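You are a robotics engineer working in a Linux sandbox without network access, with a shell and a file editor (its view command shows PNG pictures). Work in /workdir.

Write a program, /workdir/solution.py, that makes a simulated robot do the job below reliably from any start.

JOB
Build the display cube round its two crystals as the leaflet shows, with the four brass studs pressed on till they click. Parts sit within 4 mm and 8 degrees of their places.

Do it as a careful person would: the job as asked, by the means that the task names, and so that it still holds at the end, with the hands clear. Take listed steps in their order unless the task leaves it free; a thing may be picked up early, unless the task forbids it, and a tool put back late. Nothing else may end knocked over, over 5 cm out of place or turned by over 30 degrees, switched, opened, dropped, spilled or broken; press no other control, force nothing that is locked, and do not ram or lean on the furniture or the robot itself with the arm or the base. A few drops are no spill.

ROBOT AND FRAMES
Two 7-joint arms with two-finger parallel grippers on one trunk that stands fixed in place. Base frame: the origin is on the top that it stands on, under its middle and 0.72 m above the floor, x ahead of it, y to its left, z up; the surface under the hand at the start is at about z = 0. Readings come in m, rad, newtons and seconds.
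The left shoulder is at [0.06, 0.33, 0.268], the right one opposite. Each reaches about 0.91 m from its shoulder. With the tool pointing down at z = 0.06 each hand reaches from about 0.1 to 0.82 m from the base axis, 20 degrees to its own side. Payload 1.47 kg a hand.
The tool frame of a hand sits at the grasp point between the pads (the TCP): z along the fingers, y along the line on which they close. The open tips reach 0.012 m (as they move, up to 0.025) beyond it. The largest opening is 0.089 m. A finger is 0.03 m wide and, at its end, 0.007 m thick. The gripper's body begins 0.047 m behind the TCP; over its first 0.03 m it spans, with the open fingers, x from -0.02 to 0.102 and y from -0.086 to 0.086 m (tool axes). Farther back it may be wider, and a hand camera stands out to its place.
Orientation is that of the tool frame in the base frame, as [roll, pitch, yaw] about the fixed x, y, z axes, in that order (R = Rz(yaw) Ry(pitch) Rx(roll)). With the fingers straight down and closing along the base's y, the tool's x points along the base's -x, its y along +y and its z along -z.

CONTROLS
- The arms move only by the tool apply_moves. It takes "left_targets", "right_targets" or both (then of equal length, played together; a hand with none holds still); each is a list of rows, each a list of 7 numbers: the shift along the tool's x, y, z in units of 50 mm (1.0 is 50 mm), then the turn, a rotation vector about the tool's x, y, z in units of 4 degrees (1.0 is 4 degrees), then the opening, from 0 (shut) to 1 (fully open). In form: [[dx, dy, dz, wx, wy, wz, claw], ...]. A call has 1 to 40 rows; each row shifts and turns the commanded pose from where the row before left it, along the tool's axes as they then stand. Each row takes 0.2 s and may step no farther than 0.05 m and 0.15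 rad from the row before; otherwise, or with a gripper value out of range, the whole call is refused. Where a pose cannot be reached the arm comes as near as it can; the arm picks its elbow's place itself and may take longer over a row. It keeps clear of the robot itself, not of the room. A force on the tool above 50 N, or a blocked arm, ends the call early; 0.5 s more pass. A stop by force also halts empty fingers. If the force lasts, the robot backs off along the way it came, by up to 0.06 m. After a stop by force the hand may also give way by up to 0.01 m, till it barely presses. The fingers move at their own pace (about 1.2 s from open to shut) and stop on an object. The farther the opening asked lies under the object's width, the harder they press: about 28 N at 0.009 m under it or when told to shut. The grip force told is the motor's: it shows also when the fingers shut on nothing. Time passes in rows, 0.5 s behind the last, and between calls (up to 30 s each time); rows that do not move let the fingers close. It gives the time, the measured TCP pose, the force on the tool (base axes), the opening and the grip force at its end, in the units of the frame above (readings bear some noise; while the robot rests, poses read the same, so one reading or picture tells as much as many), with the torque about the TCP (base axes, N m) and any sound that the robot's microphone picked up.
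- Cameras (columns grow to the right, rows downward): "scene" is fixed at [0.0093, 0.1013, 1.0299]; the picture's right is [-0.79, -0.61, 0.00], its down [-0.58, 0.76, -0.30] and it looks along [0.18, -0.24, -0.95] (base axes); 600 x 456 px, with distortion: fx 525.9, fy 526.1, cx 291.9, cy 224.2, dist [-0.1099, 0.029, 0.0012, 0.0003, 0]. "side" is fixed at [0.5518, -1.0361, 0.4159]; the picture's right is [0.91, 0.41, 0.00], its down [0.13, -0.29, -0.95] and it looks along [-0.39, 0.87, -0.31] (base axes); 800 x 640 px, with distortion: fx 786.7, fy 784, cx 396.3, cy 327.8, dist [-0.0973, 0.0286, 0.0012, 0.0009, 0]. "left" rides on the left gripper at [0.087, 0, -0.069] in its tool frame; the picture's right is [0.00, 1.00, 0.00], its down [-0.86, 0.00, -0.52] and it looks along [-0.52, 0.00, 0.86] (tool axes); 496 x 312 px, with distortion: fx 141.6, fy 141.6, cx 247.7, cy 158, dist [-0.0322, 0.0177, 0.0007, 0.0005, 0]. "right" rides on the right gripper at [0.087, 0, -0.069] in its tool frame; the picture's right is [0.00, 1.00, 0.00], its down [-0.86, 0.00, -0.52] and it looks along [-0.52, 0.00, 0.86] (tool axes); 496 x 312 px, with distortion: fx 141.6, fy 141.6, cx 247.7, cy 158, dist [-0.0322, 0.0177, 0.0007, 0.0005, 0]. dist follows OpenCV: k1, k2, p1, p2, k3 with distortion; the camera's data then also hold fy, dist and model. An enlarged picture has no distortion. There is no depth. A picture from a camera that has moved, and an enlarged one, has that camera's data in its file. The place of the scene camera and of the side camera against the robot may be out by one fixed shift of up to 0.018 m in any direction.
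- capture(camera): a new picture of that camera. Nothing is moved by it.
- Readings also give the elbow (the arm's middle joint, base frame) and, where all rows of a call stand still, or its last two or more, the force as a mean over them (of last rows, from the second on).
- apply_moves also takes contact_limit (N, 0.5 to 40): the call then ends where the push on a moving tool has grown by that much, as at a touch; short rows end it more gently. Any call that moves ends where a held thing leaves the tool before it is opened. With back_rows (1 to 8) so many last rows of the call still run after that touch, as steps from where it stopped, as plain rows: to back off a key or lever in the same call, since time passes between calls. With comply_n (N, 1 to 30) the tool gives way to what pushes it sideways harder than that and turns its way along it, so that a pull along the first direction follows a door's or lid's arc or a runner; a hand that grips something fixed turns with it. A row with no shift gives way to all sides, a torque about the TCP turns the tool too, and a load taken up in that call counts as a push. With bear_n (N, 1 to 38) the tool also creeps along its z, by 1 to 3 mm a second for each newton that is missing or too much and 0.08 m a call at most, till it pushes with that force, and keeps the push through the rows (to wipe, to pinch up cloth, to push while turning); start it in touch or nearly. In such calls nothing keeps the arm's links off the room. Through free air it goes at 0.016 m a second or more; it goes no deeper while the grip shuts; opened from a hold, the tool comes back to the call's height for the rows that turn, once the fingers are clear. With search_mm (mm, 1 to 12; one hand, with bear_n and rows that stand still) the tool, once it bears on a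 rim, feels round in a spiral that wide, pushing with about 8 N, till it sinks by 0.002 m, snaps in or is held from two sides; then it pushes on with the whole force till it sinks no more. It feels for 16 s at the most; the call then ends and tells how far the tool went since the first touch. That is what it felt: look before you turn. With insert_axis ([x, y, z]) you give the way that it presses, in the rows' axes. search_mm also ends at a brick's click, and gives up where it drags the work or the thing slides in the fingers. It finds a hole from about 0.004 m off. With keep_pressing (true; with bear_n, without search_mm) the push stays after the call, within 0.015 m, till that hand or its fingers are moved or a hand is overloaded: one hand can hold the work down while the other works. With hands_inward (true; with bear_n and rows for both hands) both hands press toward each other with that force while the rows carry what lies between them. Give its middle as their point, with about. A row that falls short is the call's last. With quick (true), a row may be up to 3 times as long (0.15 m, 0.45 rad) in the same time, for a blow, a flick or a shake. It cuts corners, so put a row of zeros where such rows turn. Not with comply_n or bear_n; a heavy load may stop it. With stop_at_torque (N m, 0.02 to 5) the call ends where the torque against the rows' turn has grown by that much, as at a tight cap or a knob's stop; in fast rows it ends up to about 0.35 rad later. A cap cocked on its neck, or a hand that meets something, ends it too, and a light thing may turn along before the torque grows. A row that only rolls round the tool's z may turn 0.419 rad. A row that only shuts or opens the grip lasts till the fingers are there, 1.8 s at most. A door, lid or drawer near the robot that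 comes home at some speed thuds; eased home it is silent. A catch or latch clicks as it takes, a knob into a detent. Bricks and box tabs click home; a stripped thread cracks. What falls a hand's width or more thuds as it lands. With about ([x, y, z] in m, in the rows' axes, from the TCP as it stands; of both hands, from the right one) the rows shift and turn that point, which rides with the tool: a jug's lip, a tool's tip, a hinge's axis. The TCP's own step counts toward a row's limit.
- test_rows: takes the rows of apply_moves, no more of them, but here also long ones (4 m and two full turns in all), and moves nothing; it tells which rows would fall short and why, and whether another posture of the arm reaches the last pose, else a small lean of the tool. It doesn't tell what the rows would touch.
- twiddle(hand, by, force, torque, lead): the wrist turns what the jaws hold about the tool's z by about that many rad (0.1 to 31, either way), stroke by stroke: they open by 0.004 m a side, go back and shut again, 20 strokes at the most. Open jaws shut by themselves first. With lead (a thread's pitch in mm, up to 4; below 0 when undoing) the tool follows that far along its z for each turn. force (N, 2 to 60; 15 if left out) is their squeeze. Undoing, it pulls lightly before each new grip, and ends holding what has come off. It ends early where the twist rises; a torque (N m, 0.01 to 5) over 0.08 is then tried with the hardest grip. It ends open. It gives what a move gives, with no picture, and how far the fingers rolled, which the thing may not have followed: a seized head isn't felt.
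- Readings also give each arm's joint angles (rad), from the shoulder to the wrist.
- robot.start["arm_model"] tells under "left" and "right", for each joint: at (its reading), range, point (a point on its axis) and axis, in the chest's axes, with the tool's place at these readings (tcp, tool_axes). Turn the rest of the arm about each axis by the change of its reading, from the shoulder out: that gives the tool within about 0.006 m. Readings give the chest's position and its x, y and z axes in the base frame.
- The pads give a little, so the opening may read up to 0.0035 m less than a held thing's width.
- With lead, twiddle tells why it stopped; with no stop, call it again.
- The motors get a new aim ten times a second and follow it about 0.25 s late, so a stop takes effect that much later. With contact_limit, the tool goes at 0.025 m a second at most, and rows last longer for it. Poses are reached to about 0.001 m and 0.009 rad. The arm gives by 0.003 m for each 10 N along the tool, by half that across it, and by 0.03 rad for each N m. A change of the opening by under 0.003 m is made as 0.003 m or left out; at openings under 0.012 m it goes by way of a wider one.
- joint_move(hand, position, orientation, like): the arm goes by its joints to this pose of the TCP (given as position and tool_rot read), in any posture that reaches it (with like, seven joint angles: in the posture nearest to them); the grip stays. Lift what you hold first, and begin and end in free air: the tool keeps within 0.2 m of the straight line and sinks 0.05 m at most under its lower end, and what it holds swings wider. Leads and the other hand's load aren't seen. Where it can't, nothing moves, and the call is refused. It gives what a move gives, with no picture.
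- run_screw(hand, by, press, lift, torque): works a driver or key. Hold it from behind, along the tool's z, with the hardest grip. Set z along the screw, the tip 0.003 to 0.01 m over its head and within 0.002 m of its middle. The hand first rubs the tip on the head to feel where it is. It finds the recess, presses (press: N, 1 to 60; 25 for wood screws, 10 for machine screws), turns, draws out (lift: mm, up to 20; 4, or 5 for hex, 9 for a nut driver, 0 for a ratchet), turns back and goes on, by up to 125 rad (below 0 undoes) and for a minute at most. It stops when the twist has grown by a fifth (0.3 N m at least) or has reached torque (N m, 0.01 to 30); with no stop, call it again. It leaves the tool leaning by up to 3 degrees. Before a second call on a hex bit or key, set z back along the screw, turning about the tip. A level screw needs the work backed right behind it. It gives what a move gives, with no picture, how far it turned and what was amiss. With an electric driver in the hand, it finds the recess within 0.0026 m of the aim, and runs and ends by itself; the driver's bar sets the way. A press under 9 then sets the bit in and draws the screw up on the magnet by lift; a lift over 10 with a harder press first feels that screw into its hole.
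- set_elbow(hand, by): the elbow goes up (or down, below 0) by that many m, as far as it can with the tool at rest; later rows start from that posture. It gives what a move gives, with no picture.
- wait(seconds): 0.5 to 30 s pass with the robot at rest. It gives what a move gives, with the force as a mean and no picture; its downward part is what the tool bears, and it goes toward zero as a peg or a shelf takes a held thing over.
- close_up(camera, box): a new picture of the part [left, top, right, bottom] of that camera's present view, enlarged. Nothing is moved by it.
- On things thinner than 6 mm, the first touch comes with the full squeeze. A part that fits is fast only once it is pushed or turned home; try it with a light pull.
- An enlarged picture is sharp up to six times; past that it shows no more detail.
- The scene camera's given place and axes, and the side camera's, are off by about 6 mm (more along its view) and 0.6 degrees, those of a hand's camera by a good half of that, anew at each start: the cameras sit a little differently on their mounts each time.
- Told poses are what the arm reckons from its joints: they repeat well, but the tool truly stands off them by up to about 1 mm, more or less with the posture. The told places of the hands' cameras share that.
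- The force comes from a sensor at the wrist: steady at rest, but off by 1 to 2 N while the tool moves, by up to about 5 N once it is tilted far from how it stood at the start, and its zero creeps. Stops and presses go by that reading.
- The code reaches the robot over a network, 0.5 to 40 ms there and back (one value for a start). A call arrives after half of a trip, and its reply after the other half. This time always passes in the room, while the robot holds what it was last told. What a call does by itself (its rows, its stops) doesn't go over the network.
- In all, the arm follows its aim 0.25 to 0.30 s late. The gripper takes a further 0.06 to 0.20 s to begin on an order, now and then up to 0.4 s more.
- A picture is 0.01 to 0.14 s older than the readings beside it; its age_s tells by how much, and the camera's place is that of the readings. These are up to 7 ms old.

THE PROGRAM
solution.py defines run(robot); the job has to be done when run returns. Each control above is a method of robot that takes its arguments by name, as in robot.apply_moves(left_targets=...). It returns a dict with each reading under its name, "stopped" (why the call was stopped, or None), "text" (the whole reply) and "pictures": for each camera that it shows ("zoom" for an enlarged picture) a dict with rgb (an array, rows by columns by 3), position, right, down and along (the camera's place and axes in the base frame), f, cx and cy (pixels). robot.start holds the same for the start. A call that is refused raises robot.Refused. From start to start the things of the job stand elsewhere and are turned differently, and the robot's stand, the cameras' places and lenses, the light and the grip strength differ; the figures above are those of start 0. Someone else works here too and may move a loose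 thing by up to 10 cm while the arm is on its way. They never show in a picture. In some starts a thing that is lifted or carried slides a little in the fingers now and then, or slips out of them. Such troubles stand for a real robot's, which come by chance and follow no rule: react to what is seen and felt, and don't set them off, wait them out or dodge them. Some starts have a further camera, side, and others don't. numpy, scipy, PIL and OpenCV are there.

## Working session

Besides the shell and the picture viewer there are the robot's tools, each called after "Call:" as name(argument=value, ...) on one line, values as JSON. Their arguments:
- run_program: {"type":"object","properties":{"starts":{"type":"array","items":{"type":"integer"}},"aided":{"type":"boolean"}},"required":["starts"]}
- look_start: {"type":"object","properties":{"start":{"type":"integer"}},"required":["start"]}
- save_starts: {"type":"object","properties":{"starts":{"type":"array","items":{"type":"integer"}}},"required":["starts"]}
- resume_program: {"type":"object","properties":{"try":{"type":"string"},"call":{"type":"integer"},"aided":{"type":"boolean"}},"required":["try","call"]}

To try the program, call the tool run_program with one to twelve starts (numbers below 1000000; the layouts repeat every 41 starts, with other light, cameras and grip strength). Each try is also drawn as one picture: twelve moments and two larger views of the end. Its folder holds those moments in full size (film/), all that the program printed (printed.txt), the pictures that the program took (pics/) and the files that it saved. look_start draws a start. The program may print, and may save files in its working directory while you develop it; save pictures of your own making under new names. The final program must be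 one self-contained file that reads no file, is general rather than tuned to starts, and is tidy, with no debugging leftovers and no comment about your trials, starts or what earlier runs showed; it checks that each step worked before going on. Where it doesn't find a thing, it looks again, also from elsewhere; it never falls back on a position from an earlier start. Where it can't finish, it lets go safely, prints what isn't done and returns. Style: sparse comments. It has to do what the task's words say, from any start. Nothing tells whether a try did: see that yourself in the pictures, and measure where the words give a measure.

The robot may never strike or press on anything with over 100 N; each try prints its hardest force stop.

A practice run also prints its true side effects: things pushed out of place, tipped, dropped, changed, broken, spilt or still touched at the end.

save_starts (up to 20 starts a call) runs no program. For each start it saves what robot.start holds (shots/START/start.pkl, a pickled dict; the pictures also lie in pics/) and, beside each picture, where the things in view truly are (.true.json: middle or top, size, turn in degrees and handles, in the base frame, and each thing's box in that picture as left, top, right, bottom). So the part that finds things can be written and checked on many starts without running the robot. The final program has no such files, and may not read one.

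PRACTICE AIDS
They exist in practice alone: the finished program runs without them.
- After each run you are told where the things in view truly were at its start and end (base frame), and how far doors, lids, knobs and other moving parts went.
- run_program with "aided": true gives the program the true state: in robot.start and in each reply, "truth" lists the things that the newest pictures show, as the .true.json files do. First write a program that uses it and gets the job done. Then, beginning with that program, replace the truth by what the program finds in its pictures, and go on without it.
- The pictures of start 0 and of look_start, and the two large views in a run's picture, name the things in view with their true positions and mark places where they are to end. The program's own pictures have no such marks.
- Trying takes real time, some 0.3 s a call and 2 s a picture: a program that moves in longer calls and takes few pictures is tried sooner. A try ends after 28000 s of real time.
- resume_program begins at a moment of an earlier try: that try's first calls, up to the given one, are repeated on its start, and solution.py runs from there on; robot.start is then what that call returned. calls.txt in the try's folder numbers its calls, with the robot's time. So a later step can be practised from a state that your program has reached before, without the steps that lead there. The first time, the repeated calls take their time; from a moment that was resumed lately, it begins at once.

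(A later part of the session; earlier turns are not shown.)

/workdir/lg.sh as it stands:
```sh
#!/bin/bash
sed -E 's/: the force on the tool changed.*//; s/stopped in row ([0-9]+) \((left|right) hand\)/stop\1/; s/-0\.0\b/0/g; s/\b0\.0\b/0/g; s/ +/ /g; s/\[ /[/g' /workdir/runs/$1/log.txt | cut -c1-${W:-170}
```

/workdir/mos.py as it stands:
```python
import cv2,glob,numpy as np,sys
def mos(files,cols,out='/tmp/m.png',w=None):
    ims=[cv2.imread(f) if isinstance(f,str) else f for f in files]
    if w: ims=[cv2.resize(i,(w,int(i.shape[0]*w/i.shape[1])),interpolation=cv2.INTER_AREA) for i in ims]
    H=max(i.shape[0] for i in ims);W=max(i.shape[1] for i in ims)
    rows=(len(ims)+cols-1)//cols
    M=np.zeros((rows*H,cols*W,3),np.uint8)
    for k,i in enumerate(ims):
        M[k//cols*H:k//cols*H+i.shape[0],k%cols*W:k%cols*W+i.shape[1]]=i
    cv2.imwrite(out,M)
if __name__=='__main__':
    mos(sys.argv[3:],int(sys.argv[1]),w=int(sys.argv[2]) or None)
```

```bash
cd /workdir && for s in 139 144; do W=170 ./lg.sh 033_start$s | grep -n "" | sed -n '/pick top/,/pick stud/p' | grep -v -E " bear| load" | cut -c1-110 | awk 'NR<=24 || /TROUBLE/{f=1} NR>24&&!/TROUBLE/&&!g{f=0} /TROUBLE/{g=1} f||/ at /' | head -75; done
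```

```text
227:pick top pane 0 left 0 0.022 0.016 [] 518.9
228: sight top pane [493.8 -197.5 0 | 0 0 174.6] off [0.5 -1.7 0 | 0 0 0.5] 0.56 0.61 
229: gap 0.022 [0.8 -0.3 0. ] [0.4 0.3 0.1 | 0 0.2 0.2] None
230: grip [-0.2 0.3 0 | 0 0 0] 0.55 
231: lifted 0.022 [0.6 -0.1 -1.4] None
232: measure plinth [-0.2 0 0 | 0 0 0] 0.8 
235: measure clip [-77.9 -31.7 118.0 | 0.3 0.2 -179.6] 0.73 
236: measure clip [-78.5 33.0 118.0 | 0 0.3 -178.8] 0.9 
237: measure clip [78.6 32.9 118.0 | 0.2 0.4 -0.1] 0.86 
238: measure clip [78.1 -31.7 118.0 | 0.2 0 179.7] 0.7 
239: at [-0.5 0 14.9 | -0.2 0 -0.2] [0.6 -0.2 -1.4] 0.022
241: at [-0.5 0 14.9 | -0.2 0 -0.2] [0.6 -0.2 -1.4] 0.022
242: MISSED
245: measure clip [-77.9 -31.4 118.0 | 0.3 0.2 -179.6] 0.72 
246: measure clip [-78.4 33.3 118.0 | 0 0.3 -178.7] 0.87 
247: measure clip [78.6 33.3 118.0 | 0.2 0.4 -0.1] 0.84 
248: measure clip [78.1 -31.5 118.0 | 0.2 0 179.3] 0.71 
249: at [0.3 -0.2 14.3 | 0.1 -0.2 0.4] [0.7 -0.2 -1.4] 0.022
251: at [0.3 -0.2 14.3 | 0.1 -0.2 0.4] [0.7 -0.2 -1.4] 0.022
252: MISSED
255: measure clip [-77.9 -32.0 118.0 | 0.3 0.2 -179.4] 0.65 
256: measure clip [-78.4 32.7 118.0 | 0 0.3 -178.8] 0.86 
257: measure clip [78.5 31.7 118.0 | 0.2 0.4 -0.2] 0.82 
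258: measure clip [77.9 -33.0 118.0 | 0.2 0 179.3] 0.65 
259: at [-0.1 -1.1 14.5 | 0 0.2 -0.2] [0.8 -0.3 -0.3] 0.022
261: at [-0.1 -1.1 14.5 | 0 0.2 -0.2] [0.8 -0.3 -0.3] 0.022
269: at [0 1.1 14.5 | 0 0.2 -0.1] [0.5 -0.3 0.6] 0.022
271: at [0 1.1 14.5 | 0 0.2 -0.1] [0.5 -0.3 0.6] 0.022
279: at [-1.0 0 14.9 | 0.1 0.1 0.3] [0.7 -0.3 -1.2] 0.022
281: at [-1.0 0 14.9 | 0.1 0.1 0.3] [0.7 -0.3 -1.2] 0.022
289: at [0.7 -0.1 15.2 | 0.1 -0.2 -0.3] [0.5 -0.3 0.3] 0.022
291: at [0.7 -0.1 15.2 | 0.1 -0.2 -0.3] [0.5 -0.3 0.3] 0.022
299: at [-0.5 -3.1 14.6 | 0 0.1 0.1] [0.7 -0.3 -0.9] 0.022
301: at [-0.5 -3.1 14.6 | 0 0.1 0.1] [0.7 -0.3 -0.9] 0.022
309: at [-0.2 2.8 14.7 | 0.1 0.1 -0.4] [0.7 -0.1 -1.3] 0.022
311: at [-0.2 2.8 14.7 | 0.1 0.1 -0.4] [0.7 -0.1 -1.3] 0.022
319: at [-2.8 0 15.0 | 0.1 -0.1 0] [0.6 -0.2 0. ] 0.022
321: at [-2.8 0 15.0 | 0.1 -0.1 0] [0.6 -0.2 0. ] 0.022
329: at [1.8 -0.7 14.8 | -0.3 0.1 0.2] [0.8 -0.2 0.5] 0.022
331: at [1.8 -0.7 14.8 | -0.3 0.1 0.2] [0.8 -0.2 0.5] 0.022
333:TROUBLE the top pane doesn't go in
335: set down [-0.2 0.2 0.7 | 0 0.1 0.1] [0.7 -0.3 -0.1] stop11
336:pick top pane 0 left 0 0.022 0.016 [] 623.5
337: sight top pane [376.5 -256.2 0 | 0 0 86.2] off [3.6 3.8 0 | 0 0 -3.9] 0.18 0.21 
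338:LOST the top pane is not where it was
339: TRUTH top pane []
340:outlook left [398.2 99.1 380.8 | -165.8 -0.1 90.3] 5 8 628.8
341: seen top pane 0.29 [383.0 -257.0 0 | 0 0 81.9]
342: seen top pane 0.2 [383.0 -257.1 0 | 0 0 81.9]
343:pick top pane 0 left 0 0.022 0.016 [] 628.8
344: sight top pane [381.1 -259.0 0 | 0 0 82.0] off [-2.2 1.6 0 | 0 0 0.1] 0.74 0.65 
345: gap 0.022 [1. -0.6 0. ] [-0.1 0.2 0.6 | -0.1 -0.2 0.1] None
346: grip [0.4 0.1 0 | 0 0 0] 0.86 
347: lifted 0.022 [0.9 -0.4 -1.3] None
348: measure plinth [0.4 0 0 | 0 0 -0.1] 0.64 
351: measure clip [-78.0 -32.0 118.0 | 0.3 0.2 -179.5] 0.61 
352: measure clip [-78.2 32.1 118.0 | 0 0.3 -178.8] 0.67 
353: measure clip [77.8 31.2 118.0 | 0.2 0.4 -0.4] 0.78 
354: measure clip [77.4 -32.5 118.0 | 0.2 0 179.8] 0.79 
355: at [-0.9 -0.3 0.3 | -0.2 0.1 -0.2] [1.1 -0.4 0.5] 0.022
356: at [-0.9 -0.3 0.3 | -0.2 0.1 -0.2] [1.1 -0.4 0.5] 0.022
360: at [1.0 0.1 0.2 | 0.1 0.1 0.4] [1.5 -0.6 4.8] 0.022
361: at [1.0 0.1 0.2 | 0.1 0.1 0.4] [1.5 -0.6 4.8] 0.022
362: at [1.0 0.1 0.2 | 0.1 0.1 0.4] [1.5 -0.6 4.8] 0.022
363: at [1.0 0.1 0.2 | 0.1 0.1 0.4] [1.5 -0.6 4.8] 0.022
364: measure top pane [0.5 -0.3 134.8 | 0.3 0.1 -179.8] 0.74 
365:pick stud 0 right -0.2 0.016 0.016 [] 662.8
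233:pick top pane 0 right -0.2 0.022 0.016 [] 625.9
234: sight top pane [376.4 -339.2 0 | 0 0 89.9] off [3.0 -2.0 0 | 0 0 -0.1] 0.65 0.6 
235: gap 0.0221 [0.9 0.3 -0.2] [-0.4 -0.1 0.2 | 0 -0.2 0.3] None
236: grip [-0.2 -0.2 0 | 0 0 0] 0.53 
237: lifted 0.0221 [1. 0.3 -1.8] None
238: measure plinth [-0.3 -0.1 0 | 0 0 0] 0.78 
241: measure clip [-77.1 -32.5 118.0 | 0.2 0 179.6] 0.63 
242: measure clip [-77.8 31.6 118.0 | 0.2 0.2 -0.7] 0.63 
243: measure clip [78.6 -31.9 118.0 | -0.3 -0.1 -179.3] 0.75 
244: measure clip [78.8 31.6 118.0 | 0 0 0.7] 0.65 
245: at [-0.4 -0.2 14.1 | -0.1 0.1 0.1] [0.6 0.4 -0.6] 0.0221
247: at [-0.4 -0.2 14.1 | -0.1 0.1 0.1] [0.6 0.4 -0.6] 0.0221
248: MISSED
251: measure clip [-77.5 -32.4 118.0 | 0.2 0 179.8] 0.69 
252: measure clip [-78.1 31.8 118.0 | 0.2 0.2 -0.7] 0.68 
253: measure clip [78.7 -31.8 118.0 | -0.3 -0.1 -179.4] 0.75 
254: measure clip [79.3 31.5 118.0 | 0 0 0.7] 0.66 
255: at [0.2 0 14.2 | -0.1 0.1 0.1] [0.4 0.5 -0.9] 0.0221
257: at [0.2 0 14.2 | -0.1 0.1 0.1] [0.4 0.5 -0.9] 0.0221
258: MISSED
261: measure clip [-77.5 -32.3 118.0 | 0.2 0 179.8] 0.7 
262: measure clip [-78.2 31.7 118.0 | 0.2 0.2 -0.5] 0.68 
263: measure clip [78.5 -31.7 118.0 | -0.3 -0.1 -179.6] 0.7 
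264: measure clip [79.0 31.6 118.0 | 0 0 0.7] 0.78 
265: at [-0.1 -1.4 14.5 | 0.2 0 -0.2] [0.7 0.8 -2.4] 0.0221
267: at [-0.1 -1.4 14.5 | 0.2 0 -0.2] [0.7 0.8 -2.4] 0.0221
275: at [0 1.4 14.2 | 0.2 0.1 -0.2] [0.7 0.7 -0.9] 0.0221
277: at [0 1.4 14.2 | 0.2 0.1 -0.2] [0.7 0.7 -0.9] 0.0221
285: at [-1.5 -0.1 14.1 | -0.2 -0.1 0.3] [0.5 0.5 -0.5] 0.0221
287: at [-1.5 -0.1 14.1 | -0.2 -0.1 0.3] [0.5 0.5 -0.5] 0.0221
295: at [1.6 0 14.4 | 0.2 -0.1 -0.2] [0.5 0.5 -1.1] 0.0221
297: at [1.6 0 14.4 | 0.2 -0.1 -0.2] [0.5 0.5 -1.1] 0.0221
305: at [0.4 -2.4 14.1 | -0.1 -0.1 -0.2] [0.5 0.6 -0.5] 0.0221
307: at [0.4 -2.4 14.1 | -0.1 -0.1 -0.2] [0.5 0.6 -0.5] 0.0221
315: at [0.1 2.0 14.2 | -0.2 0 -0.2] [0.6 0.5 -0.6] 0.0221
317: at [0.1 2.0 14.2 | -0.2 0 -0.2] [0.6 0.5 -0.6] 0.0221
325: at [-2.3 0.3 14.3 | 0.3 0.1 -0.2] [0.7 0.2 -0.7] 0.0221
327: at [-2.3 0.3 14.3 | 0.3 0.1 -0.2] [0.7 0.2 -0.7] 0.0221
335: at [2.1 0.1 14.1 | -0.1 0 0.4] [0.7 0.6 -0.5] 0.0221
337: at [2.1 0.1 14.1 | -0.1 0 0.4] [0.7 0.6 -0.5] 0.0221
339:TROUBLE the top pane doesn't go in
341: set down [0.4 -0.5 0 | -0.2 0.1 0] [0.9 0.8 0.1] stop11
342:pick top pane 0 right -0.2 0.022 0.016 [] 730.1
343: sight top pane [355.0 -413.0 0 | 0 0 95.3] off [0.7 0.8 0 | 0 0 5.3] 0.37 0.6 
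344:pick top pane 0 right -0.2 0.022 0.016 [] 731.0
345: sight top pane [356.1 -413.1 0 | 0 0 95.2] off [-0.2 -1.0 0 | 0 0 0] 0.65 0.62 
346: gap 0.0221 [0.9 0.3 -0.1] [-0.1 -0.3 0.5 | 0 -0.1 0] None
347: grip [0.2 0 0 | 0 0 0] 0.78 
348: lifted 0.0221 [1. 0.4 -2.3] None
349: measure plinth [0.4 0.1 0 | 0 0 0] 0.78 
352: measure clip [-77.8 -31.9 118.0 | 0.2 0 -179.8] 0.72 
353: measure clip [-78.3 32.2 118.0 | 0.2 0.2 0.2] 0.62 
354: measure clip [78.1 -31.8 118.0 | -0.3 -0.1 -179.7] 0.81 
355: measure clip [78.5 31.9 118.0 | 0 0 0.9] 0.74 
356: at [-0.4 0.2 0.1 | 0 0.1 0] [0.7 0.7 -0.7] 0.0221
357: at [-0.4 0.2 0.1 | 0 0.1 0] [0.7 0.7 -0.7] 0.0221
361: at [-0.1 0.2 0.3 | 0.1 0.1 -0.1] [0.7 0.6 6. ] 0.0221
362: at [-0.1 0.2 0.3 | 0.1 0.1 -0.1] [0.7 0.6 6. ] 0.0221
363: at [-0.1 0.2 0.3 | 0.1 0.1 -0.1] [0.7 0.6 6. ] 0.0221
364: at [-0.1 0.2 0.3 | 0.1 0.1 -0.1] [0.7 0.6 6. ] 0.0221
365: measure top pane [0.4 0 135.1 | 0.1 0 -179.8] 0.82 
366:pick stud 0 right -0.2 0.016 0.016 [] 761.4
```

```bash
cd /workdir && python - <<'E'
import glob,cv2
from mos import mos
fs=[]
for s in (139,144):
    a=sorted(glob.glob(f'runs/033_start{s}/s*top_pane.jpg')); print([x[-22:] for x in a][:5])
    g=[x for x in a if 'grip' in x]
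    fs+=[a[0],a[1],a[2],g[1]]
mos(fs,4,w=400)
E
```

```text
['087_sight_top_pane.jpg', 's088_grip_top_pane.jpg', 's090_load_top_pane.jpg', 's091_load_top_pane.jpg', 's096_load_top_pane.jpg']
['105_sight_top_pane.jpg', 's106_grip_top_pane.jpg', 's108_load_top_pane.jpg', 's109_load_top_pane.jpg', 's114_load_top_pane.jpg']
```

View /tmp/m.png

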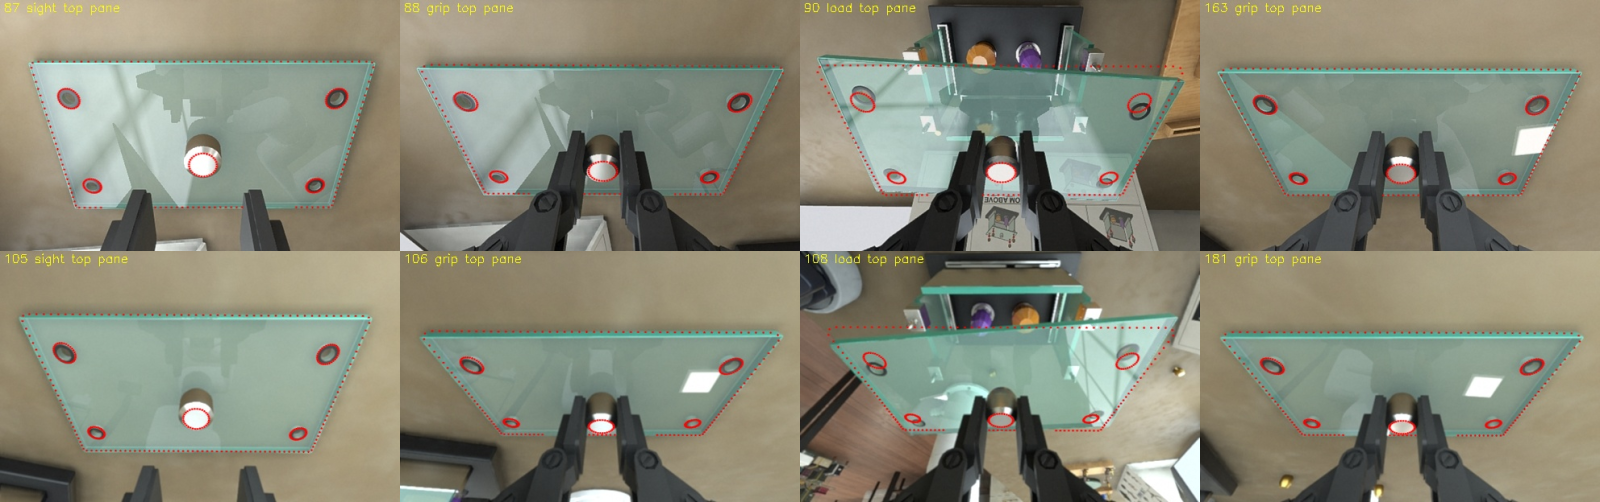

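```bash
cd /workdir && cat src/d_view.py
```

```text
# ---------------------------------------------------------------- pictures

class View:
    def __init__(self, picture, arm=None):
        self.rgb, self.arm = picture["rgb"], arm
        axes = np.array([picture["right"], picture["down"], picture["along"]], float).T
        self.told = frame(picture["position"] - (arm.bias if arm else np.zeros(3)),
                          Rotation.from_matrix(axes).as_matrix())
        self.f = vec(picture["f"], picture.get("fy", picture["f"]))
        self.c = vec(picture["cx"], picture["cy"])
        self.dist = np.array(picture.get("dist", np.zeros(5)), float)
        self.size = vec(*self.rgb.shape[1::-1])
        self.tool, self.gap = (arm.T, arm.gap) if arm else (None, None)
        self.open = np.ones(self.rgb.shape[:2], bool)
        self.cache = {}

    @property
    def T(self):
        return self.told @ nudge(self.arm.mount) if self.arm else self.told

    def pixels(self, points, T=None):
        p = put(inv(self.T if T is None else T), points)
        z = np.maximum(p[..., 2], 1e-4)
        x, y = np.clip(p[..., 0] / z, -2.4, 2.4), np.clip(p[..., 1] / z, -2.4, 2.4)
        k1, k2, p1, p2, _ = self.dist
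        r2 = x * x + y * y
        g = 1 + k1 * r2 + k2 * r2 * r2
        uv = np.stack([x * g + 2 * p1 * x * y + p2 * (r2 + 2 * x * x),
                       y * g + p1 * (r2 + 2 * y * y) + 2 * p2 * x * y], -1) * self.f + self.c
        return np.where(p[..., 2:] > 1e-3, uv, -1e4)

    def rays(self, uv):
        K = vec([self.f[0], 0, self.c[0]], [0, self.f[1], self.c[1]], [0, 0, 1])
        xy = cv2.undistortPoints(np.array(uv, float).reshape(-1, 1, 2), K, self.dist)[:, 0]
        return np.c_[xy, np.ones(len(xy))] @ self.T[:3, :3].T

    def on_level(self, uv, z):
        d, o = self.rays(uv), self.T[:3, 3]
        return o + d * ((z - o[2]) / np.minimum(d[:, 2], -1e-3))[:, None]

    def inside(self, uv, border=2):
        u, v = np.moveaxis(np.clip(uv, 0, self.size - 1).astype(int), -1, 0)
        return ((uv > border) & (uv < self.size - 1 - border)).all(-1) & self.open[v, u]

    def box_round(self, points):
        uv = np.clip(self.pixels(points), 0, self.size - 1)
        share = min(max(((uv.max(0) - uv.min(0) + 4) / self.size).max(), 1 / 6), .98)
        half = share * self.size / 2
        middle = np.clip((uv.max(0) + uv.min(0)) / 2, half, self.size - half)
        return [float(v) for v in (*(middle - half), *(middle + half))]

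    def chroma(self):
        """Log red/green and blue/green of each pixel."""
        if "chroma" not in self.cache:
            level = np.log(cv2.GaussianBlur(self.rgb.astype(np.float32), (0, 0), .7) + 14)
            self.cache["chroma"] = level[..., 0] - level[..., 1], level[..., 2] - level[..., 1]
        return self.cache["chroma"]

    def layer(self, cue):
        if cue == "any":
            return self.rgb.astype(np.float32) * .7
        if cue == "bright":
            return self.rgb.astype(np.float32).mean(2, keepdims=True)
        red, blue = self.chroma()
        return {"teal": -90 * red, "purple": 45 * (red + blue), "warm": 70 * (red - blue)}[cue][..., None]

    def slopes(self, cue, blur):
        """Smoothed gradients, scaled so that a step edge reads about its height."""
        if (cue, blur) not in self.cache:
            layer = cv2.GaussianBlur(self.layer(cue), (0, 0), blur)
            gain = 2.5 * np.hypot(blur, 1) / 8
            self.cache[cue, blur] = [np.atleast_3d(cv2.Sobel(layer, -1, dx, 1 - dx, scale=gain)) for dx in (1, 0)]
        return self.cache[cue, blur]

    def edge_strength(self, cue, blur, uv, normal):
        """The step in the cue, across and along lines with these normals; uv is lines x samples x 2."""
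        u, v = uv[..., 0].astype(np.float32), uv[..., 1].astype(np.float32)
        gx, gy = (cv2.remap(g, u, v, cv2.INTER_LINEAR).reshape(*u.shape, -1) for g in self.slopes(cue, blur))
        nx, ny = normal.astype(np.float32).T[:, :, None, None]
        across, along = gx * nx + gy * ny, gx * ny - gy * nx
        across = np.sqrt((across * across).sum(-1)) if cue == "any" else np.maximum(-across[..., 0], 0)
        return across, np.sqrt((along * along).sum(-1))


# ---------------------------------------------------------------- shapes

def oblong(sx, sy, z, x=0.0, y=0.0):
    return vec([-sx, -sy, 0], [sx, -sy, 0], [sx, sy, 0], [-sx, sy, 0]) / 2 + [x, y, z]


def circle(r, z, x=0.0, y=0.0, n=32):
    a = np.arange(n) * 2 * np.pi / n
    return np.c_[x + r * np.cos(a), y + r * np.sin(a), np.full(n, z)]


def unit(v):
    return v / np.maximum(norm(v), 1e-12)[..., None]


class Solid:
    """A convex body through a stack of level rings."""

    def __init__(self, *rings):
        r = self.rings = np.array(rings)
        side = unit(np.cross(np.roll(r, -1, 1)[:-1] - r[:-1], r[1:] - r[:-1]))
        cap = np.tile(UP, (1, r.shape[1], 1))
        self.faces = np.concatenate([-cap, side, cap])
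        self.normals = np.vstack([side.reshape(-1, 3), -UP, UP])
        self.offsets = (r.reshape(-1, 3) @ self.normals.T).max(0)

    def tipped(self, T):
        new = copy(self)
        new.rings, new.normals = put(T, self.rings), self.normals @ T[:3, :3].T
        new.offsets = self.offsets + new.normals @ T[:3, 3]
        return new

    def hides(self, points, eye):
        start, end = points @ self.normals.T - self.offsets + 2e-4, eye @ self.normals.T - self.offsets + 2e-4
        t = start / np.where(np.abs(start - end) < 1e-12, 1e-12, start - end)
        enter, leave = np.where(start > end, t, 0).max(1), np.where(start < end, t, 1).min(1)
        return np.maximum(enter, 0) < np.minimum(leave, 1)

    def depths(self, eye, rays):
        """How far along each ray the body, a little grown, begins; 9 for a miss."""
        rate = rays @ self.normals.T
        t = (self.offsets + .0008 - eye @ self.normals.T) / np.where(np.abs(rate) < 1e-9, 1e-9, rate)
        enter, leave = np.where(rate < 0, t, 0).max(1), np.where(rate > 0, t, 9).min(1)
        return np.where(enter < leave, enter, 9)

    def edges(self, cue, creases=False, lowest=0):
        """Rows of: start, end, the two faces' normals, which way is out, shown as outline only, cue."""
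        r, f, n = self.rings, self.faces, self.rings.shape[1]
        rows = [(r[i, k], r[i, (k + 1) % n], f[i, k], f[i + 1, k], f[i, k] + f[i + 1, k], not creases, cue)
                for i in range(lowest, len(r)) for k in range(n)]
        return rows + [(r[i, k], r[i + 1, k], f[i + 1, k], f[i + 1, k - 1], f[i + 1, k] + f[i + 1, k - 1],
                        n > 4 or not creases, cue) for i in range(len(r) - 1) for k in range(n)]


def brick(sx, sy, z0, z1, x=0.0, y=0.0):
    return Solid(oblong(sx, sy, z0, x, y), oblong(sx, sy, z1, x, y))


def turned(*profile, x=0.0, y=0.0):
    return Solid(*[circle(r, z, x, y) for r, z in profile])


def loop(ring, cue, sign=1):
    """The edge of a patch that faces up and has more (or less) of the cue than what lies round it."""
    return [(a, b, UP, UP, sign * np.cross(b - a, UP), False, cue) for a, b in zip(ring, np.roll(ring, -1, 0))]


def tipped(T, edges):
    return [(put(T, a), put(T, b), *(T[:3, :3] @ v for v in ways), outline, cue) for a, b, *ways, outline, cue in edges]


class Shape:
    def __init__(self, solids, edges, spacing, clear=(), least=1):
        self.solids, self.bodies = solids, [*solids, *clear]
        rows = [(a + (b - a) * (k + .5) / n, unit(b - a), *rest) for a, b, *rest in edges
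                for n in [max(int(norm(b - a) / spacing), least)] for k in range(n)]
        self.points, self.along, self.face_a, self.face_b, self.out, self.outline, self.cue = map(np.array, zip(*rows))
        self.corners = np.vstack([s.rings.reshape(-1, 3) for s in self.bodies])
        self.bulk = brick(*np.ptp(self.corners, axis=0)[:2], 0, self.corners[:, 2].max()) if solids else clear[0]

    def shown(self, view, pose, screens=()):
        """The edge points in sight: their indices, pixels and outward normals in the picture."""
        eye = put(inv(pose), view.T[:3, 3])
        sight = eye - self.points
        a, b = (self.face_a * sight).sum(1) > 0, (self.face_b * sight).sum(1) > 0
        k = np.flatnonzero(np.where(self.outline, a ^ b, a | b))
        world = put(pose, self.points[k])
        uv = view.pixels(world)
        keep = view.inside(uv)
        for solid in self.solids:
            keep &= ~solid.hides(self.points[k], eye)
        for solid, T in [*screens, *gripper_screens(view)]:
            keep &= ~solid.hides(put(inv(T), world), put(inv(T), view.T[:3, 3]))
        along = view.pixels(world + 1e-4 * self.along[k] @ pose[:3, :3].T) - uv
        normal = unit(along[:, ::-1] * [1, -1])
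        out = view.pixels(world + 1e-4 * unit(self.out[k]) @ pose[:3, :3].T) - uv
        normal *= np.where((normal * out).sum(1) < 0, -1, 1)[:, None]
        keep &= norm(along) > .25e-4 * view.f[0] / norm(sight[k])
        return k[keep], uv[keep], normal[keep]


def gripper_screens(view):
    if view.tool is None:
        return []
    if "gripper" not in view.cache:
        tip, half = tip_of(view.gap), view.gap / 2
        solids = [brick(.072, .108, -.16, -.05)]
        for s in (-1, 1):
            solids += [brick(.031, .0075, tip - .055, tip + .001, y=s * (half + .004)),
                       brick(.034, .032, -.06, tip - .046, y=s * (half + .019)),
                       brick(.024, .019, tip - .06, tip - .007, y=s * (half + .0095))]
        view.cache["gripper"] = [(s, view.tool) for s in solids]
    return view.cache["gripper"]


def sweep(shape, views, pose, reach, step, turns=(0.0,), screens=(), axes=(0, 1)):
    """The best of a grid of shifts along two of the pose's axes and turns about the third; gives score and pose."""
    grids = [np.arange(-round(r / step), round(r / step) + 1) * step for r in np.broadcast_to(reach, 2)]
    shifts = np.stack(np.meshgrid(*grids), -1).reshape(-1, 2) @ pose[:3, list(axes)].T
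    trials = [pose @ frame(R=rot(turn * np.eye(3)[3 - sum(axes)])) for turn in turns]
    scores, counts = np.zeros((2, len(trials), len(shifts)))
    for trial, score, count in zip(trials, scores, counts):
        for view in views:
            k, _, normal = shape.shown(view, trial, screens)
            stride = 1 + len(k) // 130
            k, normal = k[::stride], normal[::stride]
            blur = float(np.clip(round(.55 * step * view.f[0] / norm(pose[:3, 3] - view.T[:3, 3])), 1, 8))
            for cue in set(shape.cue[k]):
                m = shape.cue[k] == cue
                uv = view.pixels(put(trial, shape.points[k[m]])[:, None] + shifts)
                across, along = view.edge_strength(cue, blur, uv, normal[m])
                seen = stride * view.inside(uv)
                score += (seen * across ** 2 / (across ** 2 + 6 * along ** 2 + 18 ** 2)).sum(0)
                count += seen.sum(0)
    scores /= np.maximum(counts, max(.8 * counts.max(), 12))
    turn, shift = np.unravel_index(scores.argmax(), scores.shape)
    return scores.max(), moved(trials[turn], shifts[shift] * (scores.max() > 0))


def match(shape, view, pose, window, screens=()):
    """Picture edges within window (m) of the shape's: points, pixels, normals, and how many were sought."""
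    k, uv, normal = shape.shown(view, pose, screens)
    if not len(k):
        return np.zeros((0, 3)), uv, normal, 0
    span = max(window * view.f[0] / norm(put(pose, shape.points[k].mean(0)) - view.T[:3, 3]), 2.0)
    offsets = np.linspace(-span, span, 2 * int(span * 1.5) + 3)
    found, good = np.zeros(len(k)), np.zeros(len(k), bool)
    for cue in set(shape.cue[k]):
        m = shape.cue[k] == cue
        across, along = view.edge_strength(cue, 1.0, uv[m, None] + offsets[:, None] * normal[m, None], normal[m])
        a, b, c = across[:, :-2], across[:, 1:-1], across[:, 2:]
        peak = (b >= a) & (b > c) & (b > 7) & (b > 1.6 * along[:, 1:-1])
        worth = np.where(peak, np.sqrt(b) * np.exp(-(offsets[1:-1] / span) ** 2), 0)
        row, j = np.arange(len(b)), worth.argmax(1)
        a, b, c = a[row, j], b[row, j], c[row, j]
        found[m] = offsets[j + 1] + (offsets[1] - offsets[0]) * .5 * (c - a) / np.maximum(2 * b - a - c, 1e-6)
        good[m] = worth.max(1) > 0
    return shape.points[k][good], (uv + found[:, None] * normal)[good], normal[good], len(k)


def misfit(view, pose, matches, T=None):
    points, uv, normal, _ = matches
    return ((view.pixels(put(pose, points), T) - uv) * normal).sum(1)


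def fit(shape, views, pose, give, windows=(.002, .0012, .0007), screens=()):
    """Aligns the shape's edges with the pictures; give is the spread of the pose's six errors, in its own axes.

    Gives the pose and the share of the edge points that found an edge."""
    give, x = vec(*give), np.zeros(6)
    for window in windows:
        found = [(v, match(shape, v, pose @ nudge(x * give), window, screens), v.T) for v in views]
        found = [f for f in found if len(f[1][0]) >= 4]
        if not found:
            return pose, 0.0

        def errors(x):
            return np.concatenate([misfit(v, pose @ nudge(x * give), m, T) for v, m, T in found])

        scale = np.concatenate([np.full(len(m[0]), max(.3 * window * v.f[0] / norm(pose[:3, 3] - T[:3, 3]), .7))
                                for v, m, T in found])
        e = errors(x)
        J = np.stack([(errors(x + 1e-3 * d) - e) / 1e-3 for d in np.eye(6)], 1)
        dx = np.zeros(6)
        for _ in range(8):
            w = min(.5, 40 / len(e)) / (1 + ((e + J @ dx) / scale) ** 2) ** 2
            dx = -np.linalg.solve(J.T @ (w[:, None] * J) + np.eye(6), J.T @ (w * e) + x)
        x = x + dx
    hits = (np.abs(e + J @ dx) < 2 * scale).sum()
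    return pose @ nudge(x * give), hits / max(sum(m[3] for _, m, _ in found), 20)
```

```bash
cd /workdir && ls && wc -l src/*.py
```

```text
big.py
big2.py
build.sh
carve.pkl
dev.py
ed.py
ev.sh
ex.py
ex2.py
ex3.py
fb.py
fr.py
hp.py
ld.py
ld2.py
lg.sh
lib.py
mc.py
mc1.txt
meas.py
mos.py
moved.py
ms.py
o_base.txt
o_even.txt
o_new.txt
o_odd.txt
off.py
off2.py
pics
pr.py
pr2.py
pr3.py
pr4.py
pr5.py
rf.py
rf2.py
rk.py
runs
sh1.py
sh2.py
shots
slides.py
sm.py
sm2.py
solution.py
src
src_bak1
src_bak2
src_bak3
start0
v1.py
w11.py
w17.py
w17b.py
w35.py
why.py
   200 src/a_kin.py
   236 src/b_plan.py
   163 src/c_arm.py
   276 src/d_view.py
    45 src/dbg.py
   171 src/e_parts.py
   222 src/f_world.py
   179 src/g_see.py
   110 src/h_move.py
   296 src/hh_find.py
   495 src/i_job.py
    33 src/old_stub.py
    49 src/t1.py
    18 src/t2.py
    44 src/t3.py
    21 src/t4.py
     7 src/t5.py
    16 src/t6.py
    29 src/t7.py
    29 src/t8.py
    34 src/t9.py
    25 src/thead.py
  2698 total
```

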